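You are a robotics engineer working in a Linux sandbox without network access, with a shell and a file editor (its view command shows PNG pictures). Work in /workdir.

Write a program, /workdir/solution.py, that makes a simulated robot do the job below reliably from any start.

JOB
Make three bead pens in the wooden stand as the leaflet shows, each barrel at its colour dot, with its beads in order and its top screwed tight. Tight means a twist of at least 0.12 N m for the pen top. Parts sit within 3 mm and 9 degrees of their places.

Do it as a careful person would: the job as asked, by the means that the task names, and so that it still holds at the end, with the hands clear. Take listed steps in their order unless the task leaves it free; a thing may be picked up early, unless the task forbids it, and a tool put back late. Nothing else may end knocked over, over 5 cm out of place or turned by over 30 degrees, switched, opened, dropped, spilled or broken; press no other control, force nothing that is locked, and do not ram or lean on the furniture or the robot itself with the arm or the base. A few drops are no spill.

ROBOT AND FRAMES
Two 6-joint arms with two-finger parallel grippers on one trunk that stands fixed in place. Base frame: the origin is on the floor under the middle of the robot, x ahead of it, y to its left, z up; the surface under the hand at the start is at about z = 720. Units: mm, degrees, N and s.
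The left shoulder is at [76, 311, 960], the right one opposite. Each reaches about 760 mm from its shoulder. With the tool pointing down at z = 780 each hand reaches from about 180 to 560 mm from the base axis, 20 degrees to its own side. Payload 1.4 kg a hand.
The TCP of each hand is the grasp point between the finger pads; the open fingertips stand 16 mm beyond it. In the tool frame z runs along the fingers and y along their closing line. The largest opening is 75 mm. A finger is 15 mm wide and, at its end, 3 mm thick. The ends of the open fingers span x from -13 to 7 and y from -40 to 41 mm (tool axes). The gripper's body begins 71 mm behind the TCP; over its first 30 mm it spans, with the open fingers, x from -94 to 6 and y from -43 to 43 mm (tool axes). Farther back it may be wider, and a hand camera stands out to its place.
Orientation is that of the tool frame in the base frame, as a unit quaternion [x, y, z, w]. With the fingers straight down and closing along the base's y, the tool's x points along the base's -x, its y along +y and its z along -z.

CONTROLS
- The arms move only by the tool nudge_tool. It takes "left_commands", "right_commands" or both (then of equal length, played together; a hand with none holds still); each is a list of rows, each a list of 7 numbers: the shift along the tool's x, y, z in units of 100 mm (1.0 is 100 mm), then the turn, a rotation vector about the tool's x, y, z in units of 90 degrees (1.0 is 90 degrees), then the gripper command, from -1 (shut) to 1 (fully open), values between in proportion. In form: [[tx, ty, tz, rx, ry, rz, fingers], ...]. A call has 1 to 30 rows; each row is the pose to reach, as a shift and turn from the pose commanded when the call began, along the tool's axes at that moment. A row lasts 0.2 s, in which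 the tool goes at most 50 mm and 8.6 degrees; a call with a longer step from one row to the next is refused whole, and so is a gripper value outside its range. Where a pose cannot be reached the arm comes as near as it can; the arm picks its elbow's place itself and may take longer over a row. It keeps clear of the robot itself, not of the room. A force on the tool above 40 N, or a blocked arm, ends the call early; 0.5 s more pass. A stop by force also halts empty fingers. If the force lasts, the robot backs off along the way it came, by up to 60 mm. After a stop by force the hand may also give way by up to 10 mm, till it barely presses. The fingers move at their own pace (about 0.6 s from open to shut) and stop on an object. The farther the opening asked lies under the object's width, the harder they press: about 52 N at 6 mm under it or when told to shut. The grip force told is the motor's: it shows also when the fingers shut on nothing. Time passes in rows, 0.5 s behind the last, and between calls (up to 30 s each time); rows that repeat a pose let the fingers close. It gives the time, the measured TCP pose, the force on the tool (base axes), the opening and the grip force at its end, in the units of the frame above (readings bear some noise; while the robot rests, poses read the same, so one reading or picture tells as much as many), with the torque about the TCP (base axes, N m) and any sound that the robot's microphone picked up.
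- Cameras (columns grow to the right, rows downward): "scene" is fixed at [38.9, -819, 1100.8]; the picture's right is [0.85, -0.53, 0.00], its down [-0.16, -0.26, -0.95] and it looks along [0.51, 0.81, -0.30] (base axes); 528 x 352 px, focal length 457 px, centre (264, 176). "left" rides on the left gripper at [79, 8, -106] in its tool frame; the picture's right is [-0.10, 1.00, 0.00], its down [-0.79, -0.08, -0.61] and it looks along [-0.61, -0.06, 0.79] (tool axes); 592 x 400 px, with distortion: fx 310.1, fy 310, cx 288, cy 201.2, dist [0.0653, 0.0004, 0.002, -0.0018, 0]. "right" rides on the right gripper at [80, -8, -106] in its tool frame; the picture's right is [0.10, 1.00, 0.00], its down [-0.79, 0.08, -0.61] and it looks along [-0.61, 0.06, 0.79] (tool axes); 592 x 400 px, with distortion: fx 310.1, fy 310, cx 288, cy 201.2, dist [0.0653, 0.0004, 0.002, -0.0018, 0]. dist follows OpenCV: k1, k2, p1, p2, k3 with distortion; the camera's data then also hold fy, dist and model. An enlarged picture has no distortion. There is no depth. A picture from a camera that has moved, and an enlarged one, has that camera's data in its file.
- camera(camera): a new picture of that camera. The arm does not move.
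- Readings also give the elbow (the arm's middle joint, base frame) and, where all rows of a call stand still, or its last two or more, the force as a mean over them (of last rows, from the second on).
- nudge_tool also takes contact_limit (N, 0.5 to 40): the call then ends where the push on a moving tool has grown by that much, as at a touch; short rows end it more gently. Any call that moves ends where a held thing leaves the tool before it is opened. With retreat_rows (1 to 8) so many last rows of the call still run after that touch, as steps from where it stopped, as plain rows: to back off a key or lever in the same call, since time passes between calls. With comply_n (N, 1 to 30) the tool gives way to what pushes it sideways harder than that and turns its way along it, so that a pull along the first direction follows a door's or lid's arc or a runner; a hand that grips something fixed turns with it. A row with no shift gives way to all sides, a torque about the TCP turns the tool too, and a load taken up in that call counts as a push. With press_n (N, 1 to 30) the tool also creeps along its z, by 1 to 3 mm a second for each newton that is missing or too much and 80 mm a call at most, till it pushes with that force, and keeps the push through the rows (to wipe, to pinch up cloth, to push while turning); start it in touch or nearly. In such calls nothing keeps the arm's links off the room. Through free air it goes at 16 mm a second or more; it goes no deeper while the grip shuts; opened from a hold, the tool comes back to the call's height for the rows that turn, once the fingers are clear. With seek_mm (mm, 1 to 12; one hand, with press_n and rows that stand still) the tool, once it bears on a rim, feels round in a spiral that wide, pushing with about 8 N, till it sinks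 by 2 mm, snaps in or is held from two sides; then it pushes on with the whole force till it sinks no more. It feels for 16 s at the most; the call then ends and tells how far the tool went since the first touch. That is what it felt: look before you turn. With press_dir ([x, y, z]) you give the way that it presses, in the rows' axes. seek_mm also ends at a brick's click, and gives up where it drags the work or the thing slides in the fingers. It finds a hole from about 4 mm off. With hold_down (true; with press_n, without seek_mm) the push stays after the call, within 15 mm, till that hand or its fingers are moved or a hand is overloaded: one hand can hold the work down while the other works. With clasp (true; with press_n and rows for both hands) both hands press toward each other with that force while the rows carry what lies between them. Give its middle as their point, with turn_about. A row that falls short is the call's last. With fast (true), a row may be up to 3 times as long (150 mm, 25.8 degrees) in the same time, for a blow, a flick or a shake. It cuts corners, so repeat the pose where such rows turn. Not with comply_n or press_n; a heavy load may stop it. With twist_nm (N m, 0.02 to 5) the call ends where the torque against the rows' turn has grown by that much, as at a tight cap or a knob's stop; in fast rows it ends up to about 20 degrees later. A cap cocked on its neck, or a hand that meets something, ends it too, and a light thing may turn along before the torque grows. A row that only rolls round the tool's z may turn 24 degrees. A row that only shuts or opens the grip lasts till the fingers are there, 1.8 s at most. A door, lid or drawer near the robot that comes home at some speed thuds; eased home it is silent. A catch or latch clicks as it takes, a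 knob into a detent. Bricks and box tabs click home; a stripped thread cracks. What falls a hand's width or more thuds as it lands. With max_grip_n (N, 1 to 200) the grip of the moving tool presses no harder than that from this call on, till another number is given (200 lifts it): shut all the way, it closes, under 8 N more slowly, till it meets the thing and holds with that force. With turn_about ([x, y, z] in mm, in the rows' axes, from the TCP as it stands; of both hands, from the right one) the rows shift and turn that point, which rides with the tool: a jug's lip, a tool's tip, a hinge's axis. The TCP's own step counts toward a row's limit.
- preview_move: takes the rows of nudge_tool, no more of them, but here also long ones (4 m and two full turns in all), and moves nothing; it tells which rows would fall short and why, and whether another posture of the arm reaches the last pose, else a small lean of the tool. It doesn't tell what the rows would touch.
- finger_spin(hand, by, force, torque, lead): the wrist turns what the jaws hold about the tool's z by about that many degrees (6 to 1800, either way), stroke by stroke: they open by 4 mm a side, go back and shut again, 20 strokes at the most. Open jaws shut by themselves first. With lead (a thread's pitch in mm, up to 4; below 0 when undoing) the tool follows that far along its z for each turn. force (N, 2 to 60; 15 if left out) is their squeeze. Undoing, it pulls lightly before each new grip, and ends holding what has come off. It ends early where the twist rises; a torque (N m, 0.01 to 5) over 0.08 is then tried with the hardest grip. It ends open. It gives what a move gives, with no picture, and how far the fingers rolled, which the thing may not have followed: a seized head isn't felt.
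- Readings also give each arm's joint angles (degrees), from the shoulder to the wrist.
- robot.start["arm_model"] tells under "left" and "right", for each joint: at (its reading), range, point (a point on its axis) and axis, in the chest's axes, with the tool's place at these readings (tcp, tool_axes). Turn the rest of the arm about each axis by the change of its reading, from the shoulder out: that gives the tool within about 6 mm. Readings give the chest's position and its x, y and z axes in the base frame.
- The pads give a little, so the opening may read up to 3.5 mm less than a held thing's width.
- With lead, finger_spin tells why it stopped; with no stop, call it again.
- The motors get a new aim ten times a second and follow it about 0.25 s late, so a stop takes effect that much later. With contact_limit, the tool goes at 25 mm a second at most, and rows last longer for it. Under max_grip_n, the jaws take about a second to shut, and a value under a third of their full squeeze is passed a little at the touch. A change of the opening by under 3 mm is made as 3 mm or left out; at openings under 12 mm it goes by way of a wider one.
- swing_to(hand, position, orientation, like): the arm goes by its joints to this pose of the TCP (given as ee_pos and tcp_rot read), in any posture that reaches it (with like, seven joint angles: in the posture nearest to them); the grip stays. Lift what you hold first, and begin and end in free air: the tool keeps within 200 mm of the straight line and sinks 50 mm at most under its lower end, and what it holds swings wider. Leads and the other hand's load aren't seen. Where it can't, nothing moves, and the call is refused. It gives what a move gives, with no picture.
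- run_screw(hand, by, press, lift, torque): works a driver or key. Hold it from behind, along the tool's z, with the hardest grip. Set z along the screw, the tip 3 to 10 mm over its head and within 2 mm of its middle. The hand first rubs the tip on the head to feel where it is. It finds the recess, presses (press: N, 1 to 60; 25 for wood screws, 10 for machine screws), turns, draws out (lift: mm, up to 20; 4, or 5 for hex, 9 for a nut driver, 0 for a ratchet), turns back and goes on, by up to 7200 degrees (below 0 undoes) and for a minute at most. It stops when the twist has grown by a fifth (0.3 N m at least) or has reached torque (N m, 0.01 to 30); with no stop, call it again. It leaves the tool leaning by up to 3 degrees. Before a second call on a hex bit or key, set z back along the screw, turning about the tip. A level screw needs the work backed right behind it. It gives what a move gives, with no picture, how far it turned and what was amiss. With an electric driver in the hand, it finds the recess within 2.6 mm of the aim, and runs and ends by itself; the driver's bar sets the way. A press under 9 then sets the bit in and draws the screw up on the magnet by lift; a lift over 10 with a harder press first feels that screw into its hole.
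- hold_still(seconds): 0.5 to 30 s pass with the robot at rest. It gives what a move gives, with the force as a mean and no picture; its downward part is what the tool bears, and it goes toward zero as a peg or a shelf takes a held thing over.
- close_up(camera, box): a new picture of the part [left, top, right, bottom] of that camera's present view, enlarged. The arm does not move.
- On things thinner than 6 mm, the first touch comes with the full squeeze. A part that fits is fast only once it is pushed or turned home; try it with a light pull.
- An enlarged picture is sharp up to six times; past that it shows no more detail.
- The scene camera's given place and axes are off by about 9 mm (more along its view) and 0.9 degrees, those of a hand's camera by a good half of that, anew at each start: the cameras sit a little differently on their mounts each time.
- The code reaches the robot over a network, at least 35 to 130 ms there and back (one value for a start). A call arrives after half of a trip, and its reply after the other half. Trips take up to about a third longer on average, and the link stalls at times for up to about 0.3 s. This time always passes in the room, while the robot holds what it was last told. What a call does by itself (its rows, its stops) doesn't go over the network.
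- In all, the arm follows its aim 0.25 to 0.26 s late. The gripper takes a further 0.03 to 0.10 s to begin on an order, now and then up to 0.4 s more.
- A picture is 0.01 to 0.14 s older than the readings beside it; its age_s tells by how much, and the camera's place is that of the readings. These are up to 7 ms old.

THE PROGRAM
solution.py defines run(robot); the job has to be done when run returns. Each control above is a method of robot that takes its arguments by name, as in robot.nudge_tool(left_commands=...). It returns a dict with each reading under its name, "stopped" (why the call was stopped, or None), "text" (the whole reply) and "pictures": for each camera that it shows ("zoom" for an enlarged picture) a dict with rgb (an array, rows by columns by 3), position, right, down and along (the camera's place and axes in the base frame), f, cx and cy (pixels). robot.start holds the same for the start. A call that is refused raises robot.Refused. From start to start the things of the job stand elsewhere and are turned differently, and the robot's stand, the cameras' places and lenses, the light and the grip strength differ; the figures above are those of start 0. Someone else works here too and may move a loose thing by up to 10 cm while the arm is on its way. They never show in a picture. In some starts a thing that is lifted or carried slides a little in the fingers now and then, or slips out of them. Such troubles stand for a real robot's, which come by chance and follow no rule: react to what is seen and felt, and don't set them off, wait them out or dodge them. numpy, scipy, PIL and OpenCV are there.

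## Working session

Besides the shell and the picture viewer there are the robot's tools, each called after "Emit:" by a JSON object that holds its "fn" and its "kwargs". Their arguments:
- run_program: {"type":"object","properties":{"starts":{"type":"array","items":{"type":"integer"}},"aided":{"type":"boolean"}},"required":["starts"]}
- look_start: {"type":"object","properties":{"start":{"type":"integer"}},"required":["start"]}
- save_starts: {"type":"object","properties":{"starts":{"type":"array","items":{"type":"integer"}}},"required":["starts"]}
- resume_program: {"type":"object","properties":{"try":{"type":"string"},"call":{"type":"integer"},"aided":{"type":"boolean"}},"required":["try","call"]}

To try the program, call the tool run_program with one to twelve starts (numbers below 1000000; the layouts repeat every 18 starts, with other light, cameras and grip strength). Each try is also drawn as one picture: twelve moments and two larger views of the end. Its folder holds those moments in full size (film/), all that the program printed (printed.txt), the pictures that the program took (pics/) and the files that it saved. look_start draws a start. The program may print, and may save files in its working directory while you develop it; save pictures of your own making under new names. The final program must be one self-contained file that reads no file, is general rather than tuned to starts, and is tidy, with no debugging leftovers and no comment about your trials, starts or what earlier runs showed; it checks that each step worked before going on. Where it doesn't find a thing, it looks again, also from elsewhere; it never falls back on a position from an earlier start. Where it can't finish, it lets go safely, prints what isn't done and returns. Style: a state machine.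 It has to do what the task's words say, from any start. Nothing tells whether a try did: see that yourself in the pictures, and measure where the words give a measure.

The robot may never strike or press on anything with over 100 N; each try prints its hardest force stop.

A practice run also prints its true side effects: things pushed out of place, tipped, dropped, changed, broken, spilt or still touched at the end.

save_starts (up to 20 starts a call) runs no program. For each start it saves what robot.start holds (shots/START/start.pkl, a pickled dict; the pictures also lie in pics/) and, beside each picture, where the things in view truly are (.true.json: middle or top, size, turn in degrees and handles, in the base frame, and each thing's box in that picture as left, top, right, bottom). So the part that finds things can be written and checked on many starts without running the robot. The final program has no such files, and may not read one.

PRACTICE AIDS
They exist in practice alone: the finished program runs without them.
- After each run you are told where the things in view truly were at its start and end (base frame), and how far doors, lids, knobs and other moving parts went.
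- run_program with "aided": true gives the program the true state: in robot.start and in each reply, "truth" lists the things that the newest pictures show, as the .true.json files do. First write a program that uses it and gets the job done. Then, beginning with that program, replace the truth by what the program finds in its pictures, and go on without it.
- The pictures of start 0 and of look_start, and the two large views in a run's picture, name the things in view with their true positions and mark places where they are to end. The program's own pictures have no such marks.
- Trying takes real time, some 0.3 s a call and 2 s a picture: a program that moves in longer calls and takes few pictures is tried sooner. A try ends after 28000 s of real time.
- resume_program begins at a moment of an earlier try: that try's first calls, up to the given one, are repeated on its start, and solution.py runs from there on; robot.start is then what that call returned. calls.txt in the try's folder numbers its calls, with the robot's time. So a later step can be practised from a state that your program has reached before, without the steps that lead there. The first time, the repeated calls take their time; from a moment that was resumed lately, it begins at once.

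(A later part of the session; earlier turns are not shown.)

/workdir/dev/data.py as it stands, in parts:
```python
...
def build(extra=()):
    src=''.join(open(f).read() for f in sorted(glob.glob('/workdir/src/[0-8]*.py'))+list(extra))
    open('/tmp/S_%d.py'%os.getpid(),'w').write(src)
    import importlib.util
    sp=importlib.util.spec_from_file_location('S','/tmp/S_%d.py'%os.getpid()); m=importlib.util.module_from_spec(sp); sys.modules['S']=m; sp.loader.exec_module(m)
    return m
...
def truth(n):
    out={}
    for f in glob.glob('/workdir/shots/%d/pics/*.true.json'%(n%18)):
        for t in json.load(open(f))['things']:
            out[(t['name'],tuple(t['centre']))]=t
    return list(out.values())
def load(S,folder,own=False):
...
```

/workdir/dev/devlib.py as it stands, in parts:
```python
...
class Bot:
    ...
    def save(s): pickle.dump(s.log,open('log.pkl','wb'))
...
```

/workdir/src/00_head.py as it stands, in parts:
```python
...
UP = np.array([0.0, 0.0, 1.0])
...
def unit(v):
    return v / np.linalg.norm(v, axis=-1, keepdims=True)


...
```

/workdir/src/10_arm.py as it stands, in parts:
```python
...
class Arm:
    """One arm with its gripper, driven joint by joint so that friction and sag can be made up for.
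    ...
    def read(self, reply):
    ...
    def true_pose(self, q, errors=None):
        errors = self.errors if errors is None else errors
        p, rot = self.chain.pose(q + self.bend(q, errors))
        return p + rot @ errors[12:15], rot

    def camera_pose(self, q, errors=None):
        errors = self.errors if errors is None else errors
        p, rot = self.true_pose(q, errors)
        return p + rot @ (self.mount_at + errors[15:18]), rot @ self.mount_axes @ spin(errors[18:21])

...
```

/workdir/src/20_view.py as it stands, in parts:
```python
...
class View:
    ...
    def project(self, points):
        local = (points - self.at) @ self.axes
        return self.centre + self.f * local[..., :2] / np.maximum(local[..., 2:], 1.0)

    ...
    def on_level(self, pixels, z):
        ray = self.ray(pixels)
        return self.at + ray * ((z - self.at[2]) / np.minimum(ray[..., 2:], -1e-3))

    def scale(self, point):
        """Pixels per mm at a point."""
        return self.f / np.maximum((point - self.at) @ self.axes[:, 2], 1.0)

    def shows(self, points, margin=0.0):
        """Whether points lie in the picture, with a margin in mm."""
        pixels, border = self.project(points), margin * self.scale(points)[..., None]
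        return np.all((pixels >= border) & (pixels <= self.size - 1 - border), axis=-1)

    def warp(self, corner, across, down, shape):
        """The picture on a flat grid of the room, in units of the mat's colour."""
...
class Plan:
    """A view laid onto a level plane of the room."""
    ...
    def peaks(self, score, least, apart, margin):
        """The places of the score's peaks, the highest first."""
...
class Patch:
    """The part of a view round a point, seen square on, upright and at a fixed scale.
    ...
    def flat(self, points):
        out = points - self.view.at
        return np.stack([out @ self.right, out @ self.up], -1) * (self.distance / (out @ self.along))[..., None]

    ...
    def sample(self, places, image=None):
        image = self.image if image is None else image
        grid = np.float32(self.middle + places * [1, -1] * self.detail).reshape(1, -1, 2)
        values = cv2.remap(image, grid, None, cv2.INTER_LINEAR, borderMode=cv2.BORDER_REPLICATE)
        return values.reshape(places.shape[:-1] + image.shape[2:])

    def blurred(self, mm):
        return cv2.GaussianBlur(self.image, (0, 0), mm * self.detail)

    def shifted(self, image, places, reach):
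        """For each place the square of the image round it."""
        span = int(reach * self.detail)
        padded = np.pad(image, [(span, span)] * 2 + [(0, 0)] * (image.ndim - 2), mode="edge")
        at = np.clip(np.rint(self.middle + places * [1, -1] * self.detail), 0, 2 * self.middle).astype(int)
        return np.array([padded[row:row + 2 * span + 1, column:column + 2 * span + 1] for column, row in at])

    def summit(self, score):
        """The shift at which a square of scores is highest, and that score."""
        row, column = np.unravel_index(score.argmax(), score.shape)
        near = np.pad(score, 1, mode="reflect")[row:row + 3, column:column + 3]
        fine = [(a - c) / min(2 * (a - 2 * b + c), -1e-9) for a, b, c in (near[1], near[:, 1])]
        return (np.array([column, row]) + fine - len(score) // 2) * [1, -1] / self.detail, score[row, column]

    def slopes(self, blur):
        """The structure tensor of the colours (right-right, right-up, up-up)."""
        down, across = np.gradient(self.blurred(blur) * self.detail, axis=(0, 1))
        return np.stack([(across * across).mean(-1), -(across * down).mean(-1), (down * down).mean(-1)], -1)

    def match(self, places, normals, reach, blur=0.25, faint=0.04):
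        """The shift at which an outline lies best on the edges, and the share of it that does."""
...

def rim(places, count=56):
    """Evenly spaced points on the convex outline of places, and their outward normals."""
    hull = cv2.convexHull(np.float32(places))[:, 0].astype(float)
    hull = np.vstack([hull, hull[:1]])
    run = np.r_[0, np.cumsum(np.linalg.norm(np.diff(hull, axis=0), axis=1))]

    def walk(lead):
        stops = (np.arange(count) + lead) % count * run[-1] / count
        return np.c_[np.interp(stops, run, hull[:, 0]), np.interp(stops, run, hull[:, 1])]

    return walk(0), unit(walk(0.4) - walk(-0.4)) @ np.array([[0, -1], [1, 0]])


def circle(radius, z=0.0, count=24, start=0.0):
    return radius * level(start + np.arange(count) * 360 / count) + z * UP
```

View /tmp/m.png

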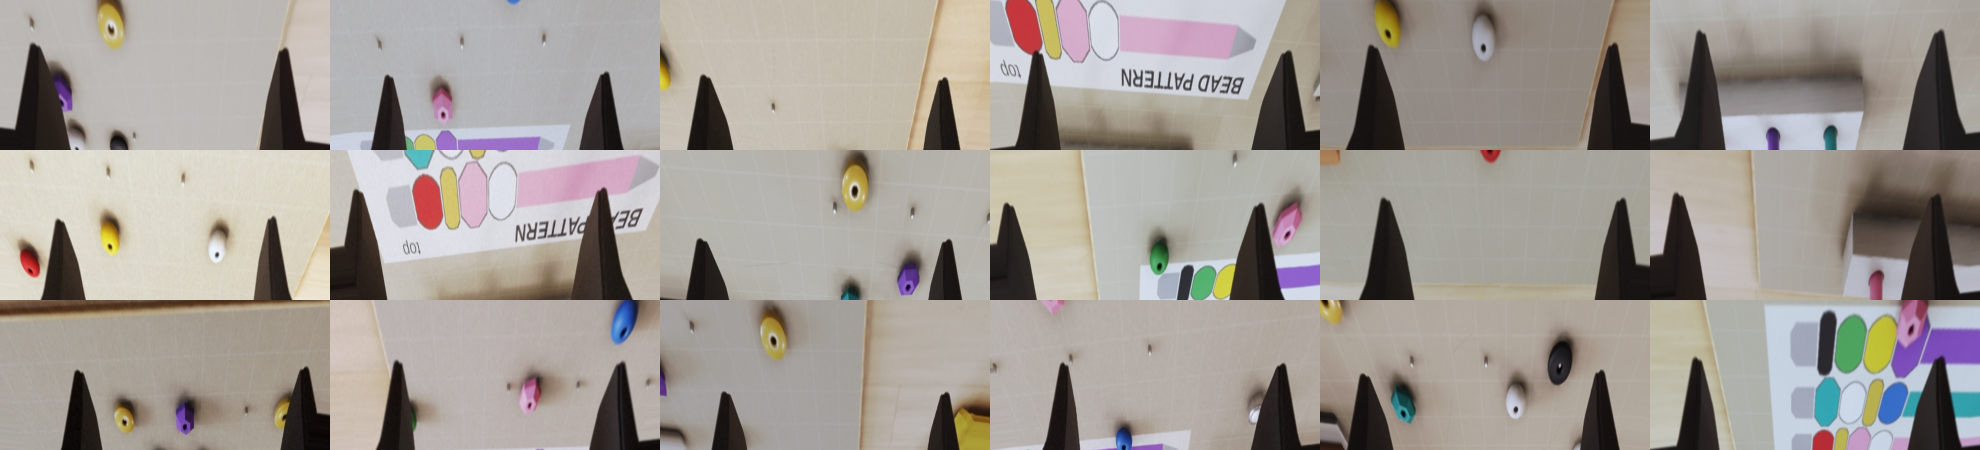

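```bash
cd /workdir && cat > src/05_things.py <<'EOF'

# ---------------------------------------------------------------- the things of the job

TABLE_Z = 720.0
MAT_Z = 726.0
BENCH = np.array([[140.0, -640.0], [760.0, 640.0]])


@dataclass(frozen=True)
class Shape:
    """A part with its axis along z: the profile lists (radius, height above its middle)."""
    width: float
    height: float
    profile: tuple
    sides: int = 24

    def hull(self, facing=0.0):
        return np.vstack([circle(r, z, self.sides, facing + 180 / self.sides) for r, z in self.profile])

    @property
    def mouth(self):
        """How far from the middle the bore begins."""
        return self.height / 2 - 0.7


def mirrored(*profile):
    return tuple((r, side * z) for r, z in profile for side in (1, -1))


ROUND = Shape(16.0, 14.0, mirrored((8, 0), (7.7, 2.1), (6.9, 4.0), (5.6, 5.7), (3.9, 7)))
FACETED = Shape(16.0, 14.0, mirrored((9.2, 1.0), (5.0, 7)), 6)
FLAT = Shape(18.0, 8.0, mirrored((9, 1.4), (7.4, 2.9), (4.5, 4)))
CAP = Shape(12.0, 14.0, ((6.1, -7), (6.1, 4.3), (5.5, 5.8), (4.2, 7)), 12)
BORE = 1.9

# Shape and colour (relative to the mat) of each kind of loose part.
KINDS = {
    "white": (ROUND, (0.98, 1.02, 1.12)),
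    "red": (ROUND, (0.80, 0.15, 0.17)),
    "blue": (ROUND, (0.20, 0.39, 0.89)),
    "yellow": (ROUND, (0.98, 0.89, 0.22)),
    "green": (ROUND, (0.29, 0.66, 0.35)),
    "pink": (FACETED, (0.99, 0.62, 0.86)),
    "teal": (FACETED, (0.16, 0.60, 0.65)),
    "purple": (FACETED, (0.52, 0.29, 0.84)),
    "gold": (FLAT, (0.99, 0.90, 0.46)),
    "black": (FLAT, (0.21, 0.21, 0.24)),
    "top": (CAP, (0.85, 0.83, 0.86)),
}

# What goes on each barrel, from the bottom up.
LEAFLET = {
    "pink": ("white", "pink", "gold", "red", "top"),
    "teal": ("blue", "gold", "white", "teal", "top"),
    "purple": ("purple", "yellow", "green", "black", "top"),
}

STAND_TOP_Z = 766.0
SOCKET_RADIUS = 5.25
SOCKET_PITCH = 60.0
BARREL_RADIUS = 5.0
BARREL_LENGTH = 80.0
ROD_RADIUS = 1.5
ROD_LENGTH = 60.0
FINGERTIP = np.array([6.0, 1.4, 16.0])
EOF
cat > src/30_find.py <<'EOF'

# ---------------------------------------------------------------- finding things in a view

@dataclass
class Seen:
    """A thing in a view: anchor is the point of it that shows at pixel."""
    kind: str
    view: View
    pixel: np.ndarray
    anchor: np.ndarray
    score: float


def mat_colour(views):
    pixels = np.vstack([view.rgb[::4, ::4].reshape(-1, 3) for view in views]).astype(float)
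    plain = (pixels.min(1) > 0.72 * pixels.max(1)) & (pixels.max(1) > 70)
    return np.median(pixels[plain], 0)


def colour_gap(colours, reference):
    """How unlike two colours are, with little weight on their brightness."""
    gap = np.log(colours + 0.15) - np.log(np.asarray(reference) + 0.15)
    shade = gap.mean(-1, keepdims=True)
    return np.linalg.norm(gap - 0.72 * shade, axis=-1)


def dark_spots(view, z, radius, least):
    """Places on a level where a dark disc of this radius has a brighter ring all round it."""
    plan = Plan(view, z, 4 / radius)
    light = np.log(cv2.GaussianBlur(plan.image.max(-1), (0, 0), 1.5) + 0.06)
    ring = np.zeros((15, 15), np.uint8)
    cv2.circle(ring, (7, 7), 7, 1)
    return plan.peaks(cv2.erode(light, ring) - light, least, 2 * radius, 1.8 * radius)


def lumps(view):
    """Places on the mat where something small and compact shows."""
    plan = Plan(view, MAT_Z + 7, 1.5)
    down, across = np.gradient(cv2.GaussianBlur(plan.image, (0, 0), 0.8), axis=(0, 1))
    xx, xy, yy = (cv2.GaussianBlur((a * b).mean(-1), (0, 0), 7) for a, b in
                  ((across, across), (across, down), (down, down)))
    return plan.peaks(np.sqrt(np.abs((xx + yy) / 2 - np.hypot((xx - yy) / 2, xy))), 0.008, 8, 6)


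def hole_in(patch, mouth, radius, reach):
    """Where a dark upright hole near mouth shows in the patch, and how much darker than its rim it is."""
    def ring(size):
        return patch.flat(mouth + circle(size * radius, count=20))

    light = patch.blurred(radius / 8).max(-1)
    inner, outer = (patch.shifted(np.sqrt(light), ring(size), reach).mean(0) for size in (0.75, 1.3))
    shift, _ = patch.summit(outer - inner)
    dark, bright = (patch.sample(ring(size) + shift, light) + 0.06 for size in (0.5, 1.7))
    return patch.flat(mouth) + shift, np.log(np.quantile(bright, 0.1) / np.median(dark))


def fit_outline(patch, centre, shape, reach, axes=np.eye(3)):
    """The shift, the score and the facing at which a part's outline fits best."""
    facings = np.arange(0, 60, 10) if shape is FACETED else [0]
    return max((patch.match(*rim(patch.flat(centre + shape.hull(facing) @ axes.T)), reach) + (facing,)
                for facing in facings), key=lambda fit: fit[1])


def body_colour(patch, place, radius):
    return np.median(patch.sample(place + np.vstack([circle(k * radius)[:, :2] for k in (0.4, 0.6, 0.8)])), 0)


def upright_bead(view, mouth):
    """The bead whose hole shows near mouth, or None."""
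    patch = Patch(view, mouth, (20, 22))
    place, depth = hole_in(patch, mouth, BORE, 1.5)
    if depth < 0.5:
        return None
    pixel, best = patch.pixel(place), None
    colour = body_colour(patch, place + patch.flat(mouth - 5 * UP), 6.5)
    for kind, (shape, reference) in KINDS.items():
        gap = colour_gap(colour, reference)
        if gap < 0.45 and shape is not CAP:
            anchor = view.on_level(pixel, MAT_Z + shape.height / 2 + shape.mouth)
            score = fit_outline(patch, anchor - shape.mouth * UP, shape, 0.75)[1] - 0.35 * gap
            if best is None or score > best.score:
                best = Seen(kind, view, pixel, anchor, score)
    return best if best and best.score > 0.3 and view.shows(best.anchor - 4 * UP, 6) else None


def upright_beads(view):
    beads = (upright_bead(view, mouth) for mouth in dark_spots(view, MAT_Z + 12, BORE, 0.25)[:25])
    return [bead for bead in beads if bead]


def sockets(view):
    """The holes of the stand: dark discs with wood round them."""
    found = []
    for mouth in dark_spots(view, STAND_TOP_Z - 1, SOCKET_RADIUS, 0.6)[:8]:
        patch = Patch(view, mouth)
        place, depth = hole_in(patch, mouth, SOCKET_RADIUS, 2.5)
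        wood = patch.sample(place + patch.flat(mouth + circle(13.0)))
        if depth > 0.7 and np.quantile(colour_gap(wood, (1.0, 0.72, 0.42)), 0.8) < 0.3:
            pixel = patch.pixel(place)
            found.append(Seen("socket", view, pixel, view.on_level(pixel, STAND_TOP_Z - 1), depth))
    return found


def fingertip(view, side, width):
    """One fingertip against a light ground; its anchor is in the tool's frame."""
    detail = 6
    tip = FINGERTIP * [1, side, 1] + [0, side * width / 2, 0]
    p, rot = view.arm.true_pose(view.q)
    corner, outward, back = p + rot @ (tip + [0, -20 * side, 26]), side * rot[:, 1] / detail, -rot[:, 2] / detail
    light = view.warp(corner, outward, back, (40 * detail, 52 * detail)).max(-1)
    ground = cv2.dilate(cv2.GaussianBlur(light, (0, 0), 2), np.ones((15, 15)))
    dark = np.clip((0.85 - light / np.maximum(ground, 0.5)) / 0.55, 0, 1)
    _, labels = cv2.connectedComponents(np.uint8(dark > 0.5))
    dark *= cv2.dilate(np.uint8(np.isin(labels, labels[-1]) & (labels > 0)), np.ones((7, 7)))
    y, z = np.meshgrid(np.arange(-30, 31) / detail, np.arange(-24, 31) / detail)
    wedge = np.clip(0.5 + 2.5 * np.minimum.reduce([z, 1.4 + 0.28 * z - y, 1.4 + 0.12 * z + y]), 0, 1)
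    misfit = cv2.matchTemplate(dark, np.float32(wedge), cv2.TM_SQDIFF) / wedge.sum()
    (column, row), score = summit(-misfit)
    if score < -0.15:
        return None
    return Seen("tip", view, view.project(corner + (column + 30) * outward + (row + 24) * back), tip, 1 + score)
EOF
python3 - <<'EOF'
import re
s=open('/workdir/src/20_view.py').read()
a=s.index('    def summit(self, score):'); b=s.index('    def slopes')
s=s[:a]+'''    def summit(self, score):
        """The shift at which a square of scores is highest, and that score."""
        at, best = summit(score)
        return (at - len(score) // 2) * [1, -1] / self.detail, best

'''+s[b:]
s=s.replace('''def rim(places''','''def summit(score):
    """Column and row of the highest score, between the pixels, and that score."""
    row, column = np.unravel_index(score.argmax(), score.shape)
    near = np.pad(score, 1, mode="reflect")[row:row + 3, column:column + 3]
    fine = [(a - c) / min(2 * (a - 2 * b + c), -1e-9) for a, b, c in (near[1], near[:, 1])]
    return np.array([column, row]) + fine, score[row, column]


def rim(places''')
open('/workdir/src/20_view.py','w').write(s)
EOF
cat > src/40_calibrate.py <<'EOF'

# ---------------------------------------------------------------- calibration

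@dataclass(eq=False)
class Mark:
    """A point that stands still in the room, at a height known to within leeway."""
    at: np.ndarray
    leeway: float
    z: float = field(init=False)

    def __post_init__(self):
        self.at, self.z = np.array(self.at), self.at[2]


class Calibration:
    """Fits the errors of both arms and the places of marks to all that the cameras saw."""

    def __init__(self, arms):
        self.arms = arms
        self.sightings = []

    def add(self, seen, mark=None, noise=0.4):
        """Notes a sighting of a mark or, without one, of a point of the camera's own hand."""
        view = seen.view
        slope = (seen.pixel - view.centre) / view.f
        self.sightings.append((view.arm, view.q, slope, mark, seen.anchor, noise))

    def solve(self, rounds=4):
        marks = list(dict.fromkeys(s[3] for s in self.sightings if s[3] is not None))
        count = len(Arm.USUAL_ERRORS)
        first = count * len(self.arms)
        prior = np.r_[np.tile(Arm.USUAL_ERRORS, len(self.arms)), np.ravel([(*m.at[:2], m.z) for m in marks])]
        spread = np.r_[np.tile(Arm.ERROR_SPREAD, len(self.arms)), np.ravel([(100, 100, m.leeway) for m in marks])]
        x = np.r_[np.ravel([arm.errors for arm in self.arms]), np.ravel([m.at for m in marks])]
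        for _ in range(rounds):
            normal, pull = np.diag(spread ** -2.0), (prior - x) / spread ** 2
            self.misses = []
            for k, arm in enumerate(self.arms):
                own = [s for s in self.sightings if s[0] is arm]
                if own:
                    columns = np.array([first + 3 * marks.index(s[3]) if s[3] else -1 for s in own])
                    miss, jac = self.linearise(arm, own, x, slice(k * count, (k + 1) * count), columns)
                    weight = np.repeat(1 / (1 + (miss ** 2).sum(1) / 4), 2)
                    normal += jac.T @ (jac * weight[:, None])
                    pull -= jac.T @ (miss.ravel() * weight)
                    self.misses.append(miss)
            x = x + np.linalg.solve(normal, pull)
        for k, arm in enumerate(self.arms):
            arm.errors = x[k * count:(k + 1) * count]
        for mark, at in zip(marks, x[first:].reshape(-1, 3)):
            mark.at = at

    @staticmethod
    def linearise(arm, sightings, x, errors, columns):
        """The misses of one arm's sightings, in units of their noise, and how they change with x."""
        _, q, slopes, _, anchors, noise = (np.array(column) for column in zip(*sightings))
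        fixed = columns >= 0
        spots = x[columns[:, None] + np.arange(3)]

        def misses(values, shift=0.0):
            p, rot = arm.true_pose(q, values)
            at, axes = arm.camera_pose(q, values)
            points = np.where(fixed[:, None], spots + shift, p + np.einsum("nij,nj->ni", rot, anchors))
            local = np.einsum("ni,nij->nj", points - at, axes)
            return (local[:, :2] - slopes * local[:, 2:]) / (noise * np.sqrt(1 + (slopes ** 2).sum(1)))[:, None]

        miss = misses(x[errors])
        jac = np.zeros(miss.shape + x.shape)
        for k, step in enumerate(np.eye(len(x[errors])) * 1e-3):
            jac[:, :, errors.start + k] = (misses(x[errors] + step) - miss) * 1e3
        for k, step in enumerate(np.eye(3)):
            jac[fixed, :, columns[fixed] + k] = (misses(x[errors], step) - miss)[fixed]
        return miss, jac.reshape(-1, len(x))
EOF
cat > dev/d2.py <<'EOF'
import sys,time; sys.path.insert(0,'/workdir/dev'); sys.path.insert(0,'/workdir')
from data import *
np.set_printoptions(precision=2,suppress=True,linewidth=170)
S=build()
E=[]
for n in (0,2,3,5,9,13,15,16,17):
    L,arms,views=load(S,'/workdir/runs/011_start%d'%n)
    for h in arms: arms[h].white=S.mat_colour([v for v in views if v.arm.side==h and v.tag=='wide'])
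    t=time.process_time()
    seen=[]; tips=[]
    for v in views:
        if v.tag=='tips': tips+=[S.fingertip(v,s,v.width) for s in (-1,1)]
        else: seen+=S.sockets(v)+(S.upright_beads(v))
    t1=time.process_time()
    for gate in (40,14,6):
        cal=S.Calibration(list(arms.values()))
        for s in tips:
            if s: cal.add(s,None,0.1)
        marks=[]
        for s in seen:
            s.view.place(); s.anchor=s.view.on_level(s.pixel,s.anchor[2])
            g=min(gate,25) if s.kind in('white','gold','socket') else gate*1.5
            near=[m for k,m in marks if k==s.kind and np.linalg.norm(m.at-s.anchor)<g]
            if not near: marks.append((s.kind,S.Mark(s.anchor,0.3 if s.kind!='socket' else 3))); near=[marks[-1][1]]
            cal.add(s,near[0],0.4 if s.view.tag=='tile' else 0.6)
        cal.solve(6)
    print(n,'tips',[round(s.score,2) if s else None for s in tips],len(seen),'t %.1f %.1f'%(t1-t,time.process_time()-t1),'miss',[np.percentile(np.linalg.norm(m,axis=1),[50,90,100]) for m in cal.misses])
    T=[t for t in truth(n) if 'bead' in t['name']]
    P=np.array([t['centre'] for t in T]); B=np.array([m.at for k,m in marks if k!='socket'])
    d=np.linalg.norm(B[:,None,:2]-P[None,:,:2],axis=-1); j=d.argmin(1); ok=d.min(1)<15
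    a,b=B[ok,:2],P[j[ok],:2]; z=lambda u:u[:,0]+1j*u[:,1]; a,b=z(a-a.mean(0)),z(b-b.mean(0)); r=(b*a.conj()).sum(); 
    print('   ',sorted(k for k,m in marks if k!='socket'),'\n    shift',(B[ok,:2]-P[j[ok],:2]).mean(0),'rot %.2f'%np.degrees(np.angle(r)),'res',abs(b-a*r/abs(r)).round(1))
    so=np.array([m.at for k,m in marks if k=='socket']); so=so[np.argsort(so[:,1])]; print('    sockets',so.ravel(),np.diff(so[:,1]))
    E+=[a.errors for a in arms.values()]
E=np.array(E); print(E.mean(0)); print(E.std(0))
EOF
python3 dev/d2.py
```

```text
0 tips [np.float64(0.85), np.float64(0.94), np.float64(0.93), np.float64(0.9)] 54 t 3.5 0.9 miss [array([0.29, 0.62, 0.78]), array([0.19, 0.5 , 0.77])]
    ['black', 'blue', 'gold', 'gold', 'green', 'pink', 'purple', 'red', 'teal', 'white', 'white', 'yellow'] 
    shift [-4.17  0.81] rot 0.18 res [0.2 0.3 0.2 0.4 0.4 0.3 0.6 0.5 0.9 0.7 0.8 1.5]
    sockets [ 510.93 -119.2   764.85  510.69  -49.11  764.92  510.57   21.03  765.14] [70.09 70.14]
2 tips [None, np.float64(0.92), np.float64(0.85), None] 73 t 3.6 1.3 miss [array([0.48, 0.87, 1.81]), array([0.24, 0.6 , 0.88])]
    ['black', 'blue', 'gold', 'gold', 'green', 'purple', 'red', 'teal', 'white', 'white', 'yellow'] 
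    shift [-10.43   6.79] rot -1.57 res [0.3 0.9 0.7 0.4 0.3 0.7 1.6]
    sockets [ 410.67 -114.19  764.13  409.68 -112.9   766.19  407.21  -46.02  764.99  408.4   -42.75  765.18  406.91   27.56  764.81] [ 1.29 66.88  3.27 70.31]
3 tips [np.float64(0.88), np.float64(0.92), np.float64(0.93), np.float64(0.89)] 57 t 3.3 0.9 miss [array([0.36, 0.62, 0.9 ]), array([0.3 , 0.51, 1.01])]
    ['black', 'gold', 'gold', 'pink', 'purple', 'red', 'teal', 'white', 'white', 'yellow'] 
    shift [-6.52 -1.52] rot 0.28 res [0.5 0.2 0.6 0.6 1.  0.5 1.5 1.  1.1 1.2]
    sockets [ 357.74 -120.44  764.49  357.7   -50.62  764.49  358.05   19.04  764.5 ] [69.81 69.67]
5 tips [np.float64(0.91), np.float64(0.92), np.float64(0.9), np.float64(0.88)] 67 t 3.5 1.0 miss [array([0.37, 0.77, 1.36]), array([0.37, 0.9 , 1.41])]
    ['black', 'blue', 'gold', 'gold', 'green', 'pink', 'purple', 'red', 'teal', 'white', 'white', 'yellow'] 
    shift [-0.81 -8.81] rot 1.38 res [1.2 2.3 3.7 3.4 0.2 1.6 2.9 2.2 5.  4.7 4.6]
    sockets [409.93 -77.08 764.38 411.27  -7.94 764.47 412.93  61.13 764.4 ] [69.14 69.07]
9 tips [None, np.float64(0.9), np.float64(0.88), np.float64(0.87)] 84 t 4.0 1.4 miss [array([0.61, 1.2 , 1.87]), array([0.45, 0.74, 1.03])]
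    ['black', 'blue', 'gold', 'gold', 'green', 'pink', 'purple', 'red', 'teal', 'white', 'white', 'yellow'] 
    shift [-10.21   5.15] rot -0.51 res [0.2 0.2 0.6 0.7 0.3 0.3 0.3 0.3 0.1 0.2 0.9 0.4]
    sockets [506.34  35.37 764.12 505.79 105.23 764.04 505.21 175.66 764.5 ] [69.86 70.43]
13 tips [np.float64(0.91), np.float64(0.92), np.float64(0.89), np.float64(0.9)] 57 t 3.3 1.0 miss [array([0.22, 0.41, 0.51]), array([0.17, 0.4 , 0.42])]
    ['black', 'blue', 'gold', 'gold', 'green', 'pink', 'purple', 'red', 'teal', 'white', 'white', 'yellow'] 
    shift [9.7  0.88] rot 0.01 res [0.2 0.2 0.3 1.8 0.3 0.1 0.3 0.5 1.2 1.7 2. ]
    sockets [374.88  29.88 764.86 374.88 100.3  764.77 374.82 170.45 764.98] [70.42 70.15]
15 tips [np.float64(0.91), np.float64(0.91), np.float64(0.94), np.float64(0.88)] 59 t 3.7 1.0 miss [array([0.3 , 0.57, 0.86]), array([0.09, 0.21, 0.25])]
    ['black', 'blue', 'gold', 'gold', 'green', 'green', 'pink', 'purple', 'red', 'teal', 'white', 'white', 'yellow'] 
    shift [3.69 7.95] rot -0.76 res [0.6 0.3 0.1 0.4 0.6 0.2 0.4 0.8 0.7]
    sockets [561.86 -61.6  765.   573.09 -10.33 765.35 567.04   0.05 765.   571.97  59.49 765.27 571.17 129.17 764.93] [51.27 10.38 59.44 69.68]
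16 tips [np.float64(0.9), np.float64(0.92), np.float64(0.93), np.float64(0.88)] 84 t 4.4 1.5 miss [array([0.38, 0.92, 1.44]), array([0.55, 1.66, 2.61])]
    ['black', 'blue', 'gold', 'gold', 'green', 'pink', 'purple', 'red', 'teal', 'white', 'white', 'yellow'] 
    shift [-9.25 -4.25] rot 1.02 res [0.4 0.6 0.2 0.4 0.2 0.5 0.6 0.3 1.5]
    sockets [ 501.09 -174.48  763.56  501.9  -104.47  764.08  503.19  -34.73  764.01] [70.01 69.74]
17 tips [np.float64(0.86), np.float64(0.93), np.float64(0.94), np.float64(0.86)] 77 t 4.0 1.1 miss [array([0.6 , 1.15, 2.26]), array([0.36, 0.65, 0.89])]
    ['black', 'blue', 'gold', 'gold', 'green', 'pink', 'purple', 'red', 'teal', 'white', 'white', 'yellow'] 
    shift [-2.92 -1.83] rot 0.32 res [0.  0.6 0.8 0.3 0.5 0.3 0.4 0.6 0.1 0.2 0.9 0.5]
    sockets [461.21 -22.09 764.95 461.27  48.07 765.3  461.74 118.14 765.73] [70.15 70.08]
[-0.12  0.02 -0.07  0.13 -0.13  0.33  0.    0.03  0.04  0.36  0.62  0.   -0.09  0.01 -0.11  0.86 -1.02  0.27 -0.31  0.04  0.03]
[1.01 0.35 0.5  1.95 1.6  2.01 0.   0.02 0.01 0.2  0.31 0.   0.28 0.33 0.17 4.34 3.57 6.14 0.4  0.41 0.31]
```

```bash
cd /workdir && cat >> dev/data.py <<'EOF'
def calibrated(S,n):
    L,arms,views=load(S,'/workdir/runs/011_start%d'%n)
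    for h in arms: arms[h].white=S.mat_colour([v for v in views if v.arm.side==h and v.tag=='wide'])
    seen=[]; tips=[]
    for v in views:
        if v.tag=='tips': tips+=[S.fingertip(v,s,v.width) for s in (-1,1)]
        else: seen+=S.sockets(v)+(S.upright_beads(v))
    for gate in (34,14,6):
        cal=S.Calibration(list(arms.values()))
        for s in tips:
            if s: cal.add(s,None,0.1)
        marks=[]
        for s in seen:
            s.view.place(); s.anchor=s.view.on_level(s.pixel,s.anchor[2])
            g=gate if s.kind in('white','gold','socket') else gate*2
            near=[m for k,m in marks if k==s.kind and np.linalg.norm(m.at-s.anchor)<g]
            if not near: marks.append((s.kind,S.Mark(s.anchor,0.3 if s.kind!='socket' else 1))); near=[marks[-1][1]]
            cal.add(s,near[0],0.4 if s.view.tag=='tile' else 0.6)
        cal.solve(5)
    for v in views: v.place()
    return arms,views,marks
EOF
python3 - <<'EOF'
import sys; sys.path.insert(0,'/workdir/dev')
from data import *
import cv2
S=build()
rows=[]
for n in (0,3,13):
    arms,views,marks=calibrated(S,n)
    so=np.array([m.at for k,m in marks if k=='socket']); c=so.mean(0); print(c)
    # mosaic at mat level, x up, y left
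    W,H=1300,520; acc=np.zeros((H,W,3)); wt=np.zeros((H,W,1))
    corner=np.array([c[0]+170,c[1]+650,726.])
    yy,xx=np.mgrid[:H,:W]; P=corner+np.stack([-yy,-xx,0*xx],-1)
    for v in views:
        if v.tag!='wide': continue
        im=v.warp(corner,np.array([0,-1.,0]),np.array([-1.,0,0]),(W,H)); px=v.project(P)
        ok=v.shows(P)&(im.max(-1)>0.22)
        w=(ok*(np.clip(-S.unit(P-v.at)[...,2],0,1)**40))[...,None]; acc+=w*im; wt+=w
    im=np.clip(acc/np.maximum(wt,1e-30)*190,0,255).astype(np.uint8)
    for x in range(50,W,100): cv2.putText(im,str(650-x),(x,10),1,0.8,(255,0,0)); cv2.line(im,(x,0),(x,H),(255,0,0),1) if x==650 else cv2.line(im,(x,0),(x,15),(255,0,0),1)
    for y in range(20,H,50): cv2.putText(im,str(170-y),(0,y),1,0.8,(255,0,0)); cv2.line(im,(0,y),(20,y),(255,0,0),1)
    v=max((v for v in views if v.tag=='tile' and v.shows(c,10)),key=lambda v:v.shows(so,25).sum()+v.scale(c)/100)
    top=v.warp(np.array([c[0]+50,c[1]+125,766]),np.array([0,-.5,0]),np.array([-.5,0,0]),(500,260))
    fr=v.warp(np.array([c[0]-30,c[1]+125,800]),np.array([0,-.5,0]),np.array([0,0,-.5]),(500,260))
    rows.append(np.hstack([im,np.clip(np.vstack([top,fr])*190,0,255).astype(np.uint8)]))
Image.fromarray(np.vstack(rows)).save('/tmp/m.png')
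EOF
```

```text
[510.71520682 -49.14347003 764.98992188]
[357.82653483 -50.81952163 764.80292867]
[377.278717    78.86015237 764.94238729]
```

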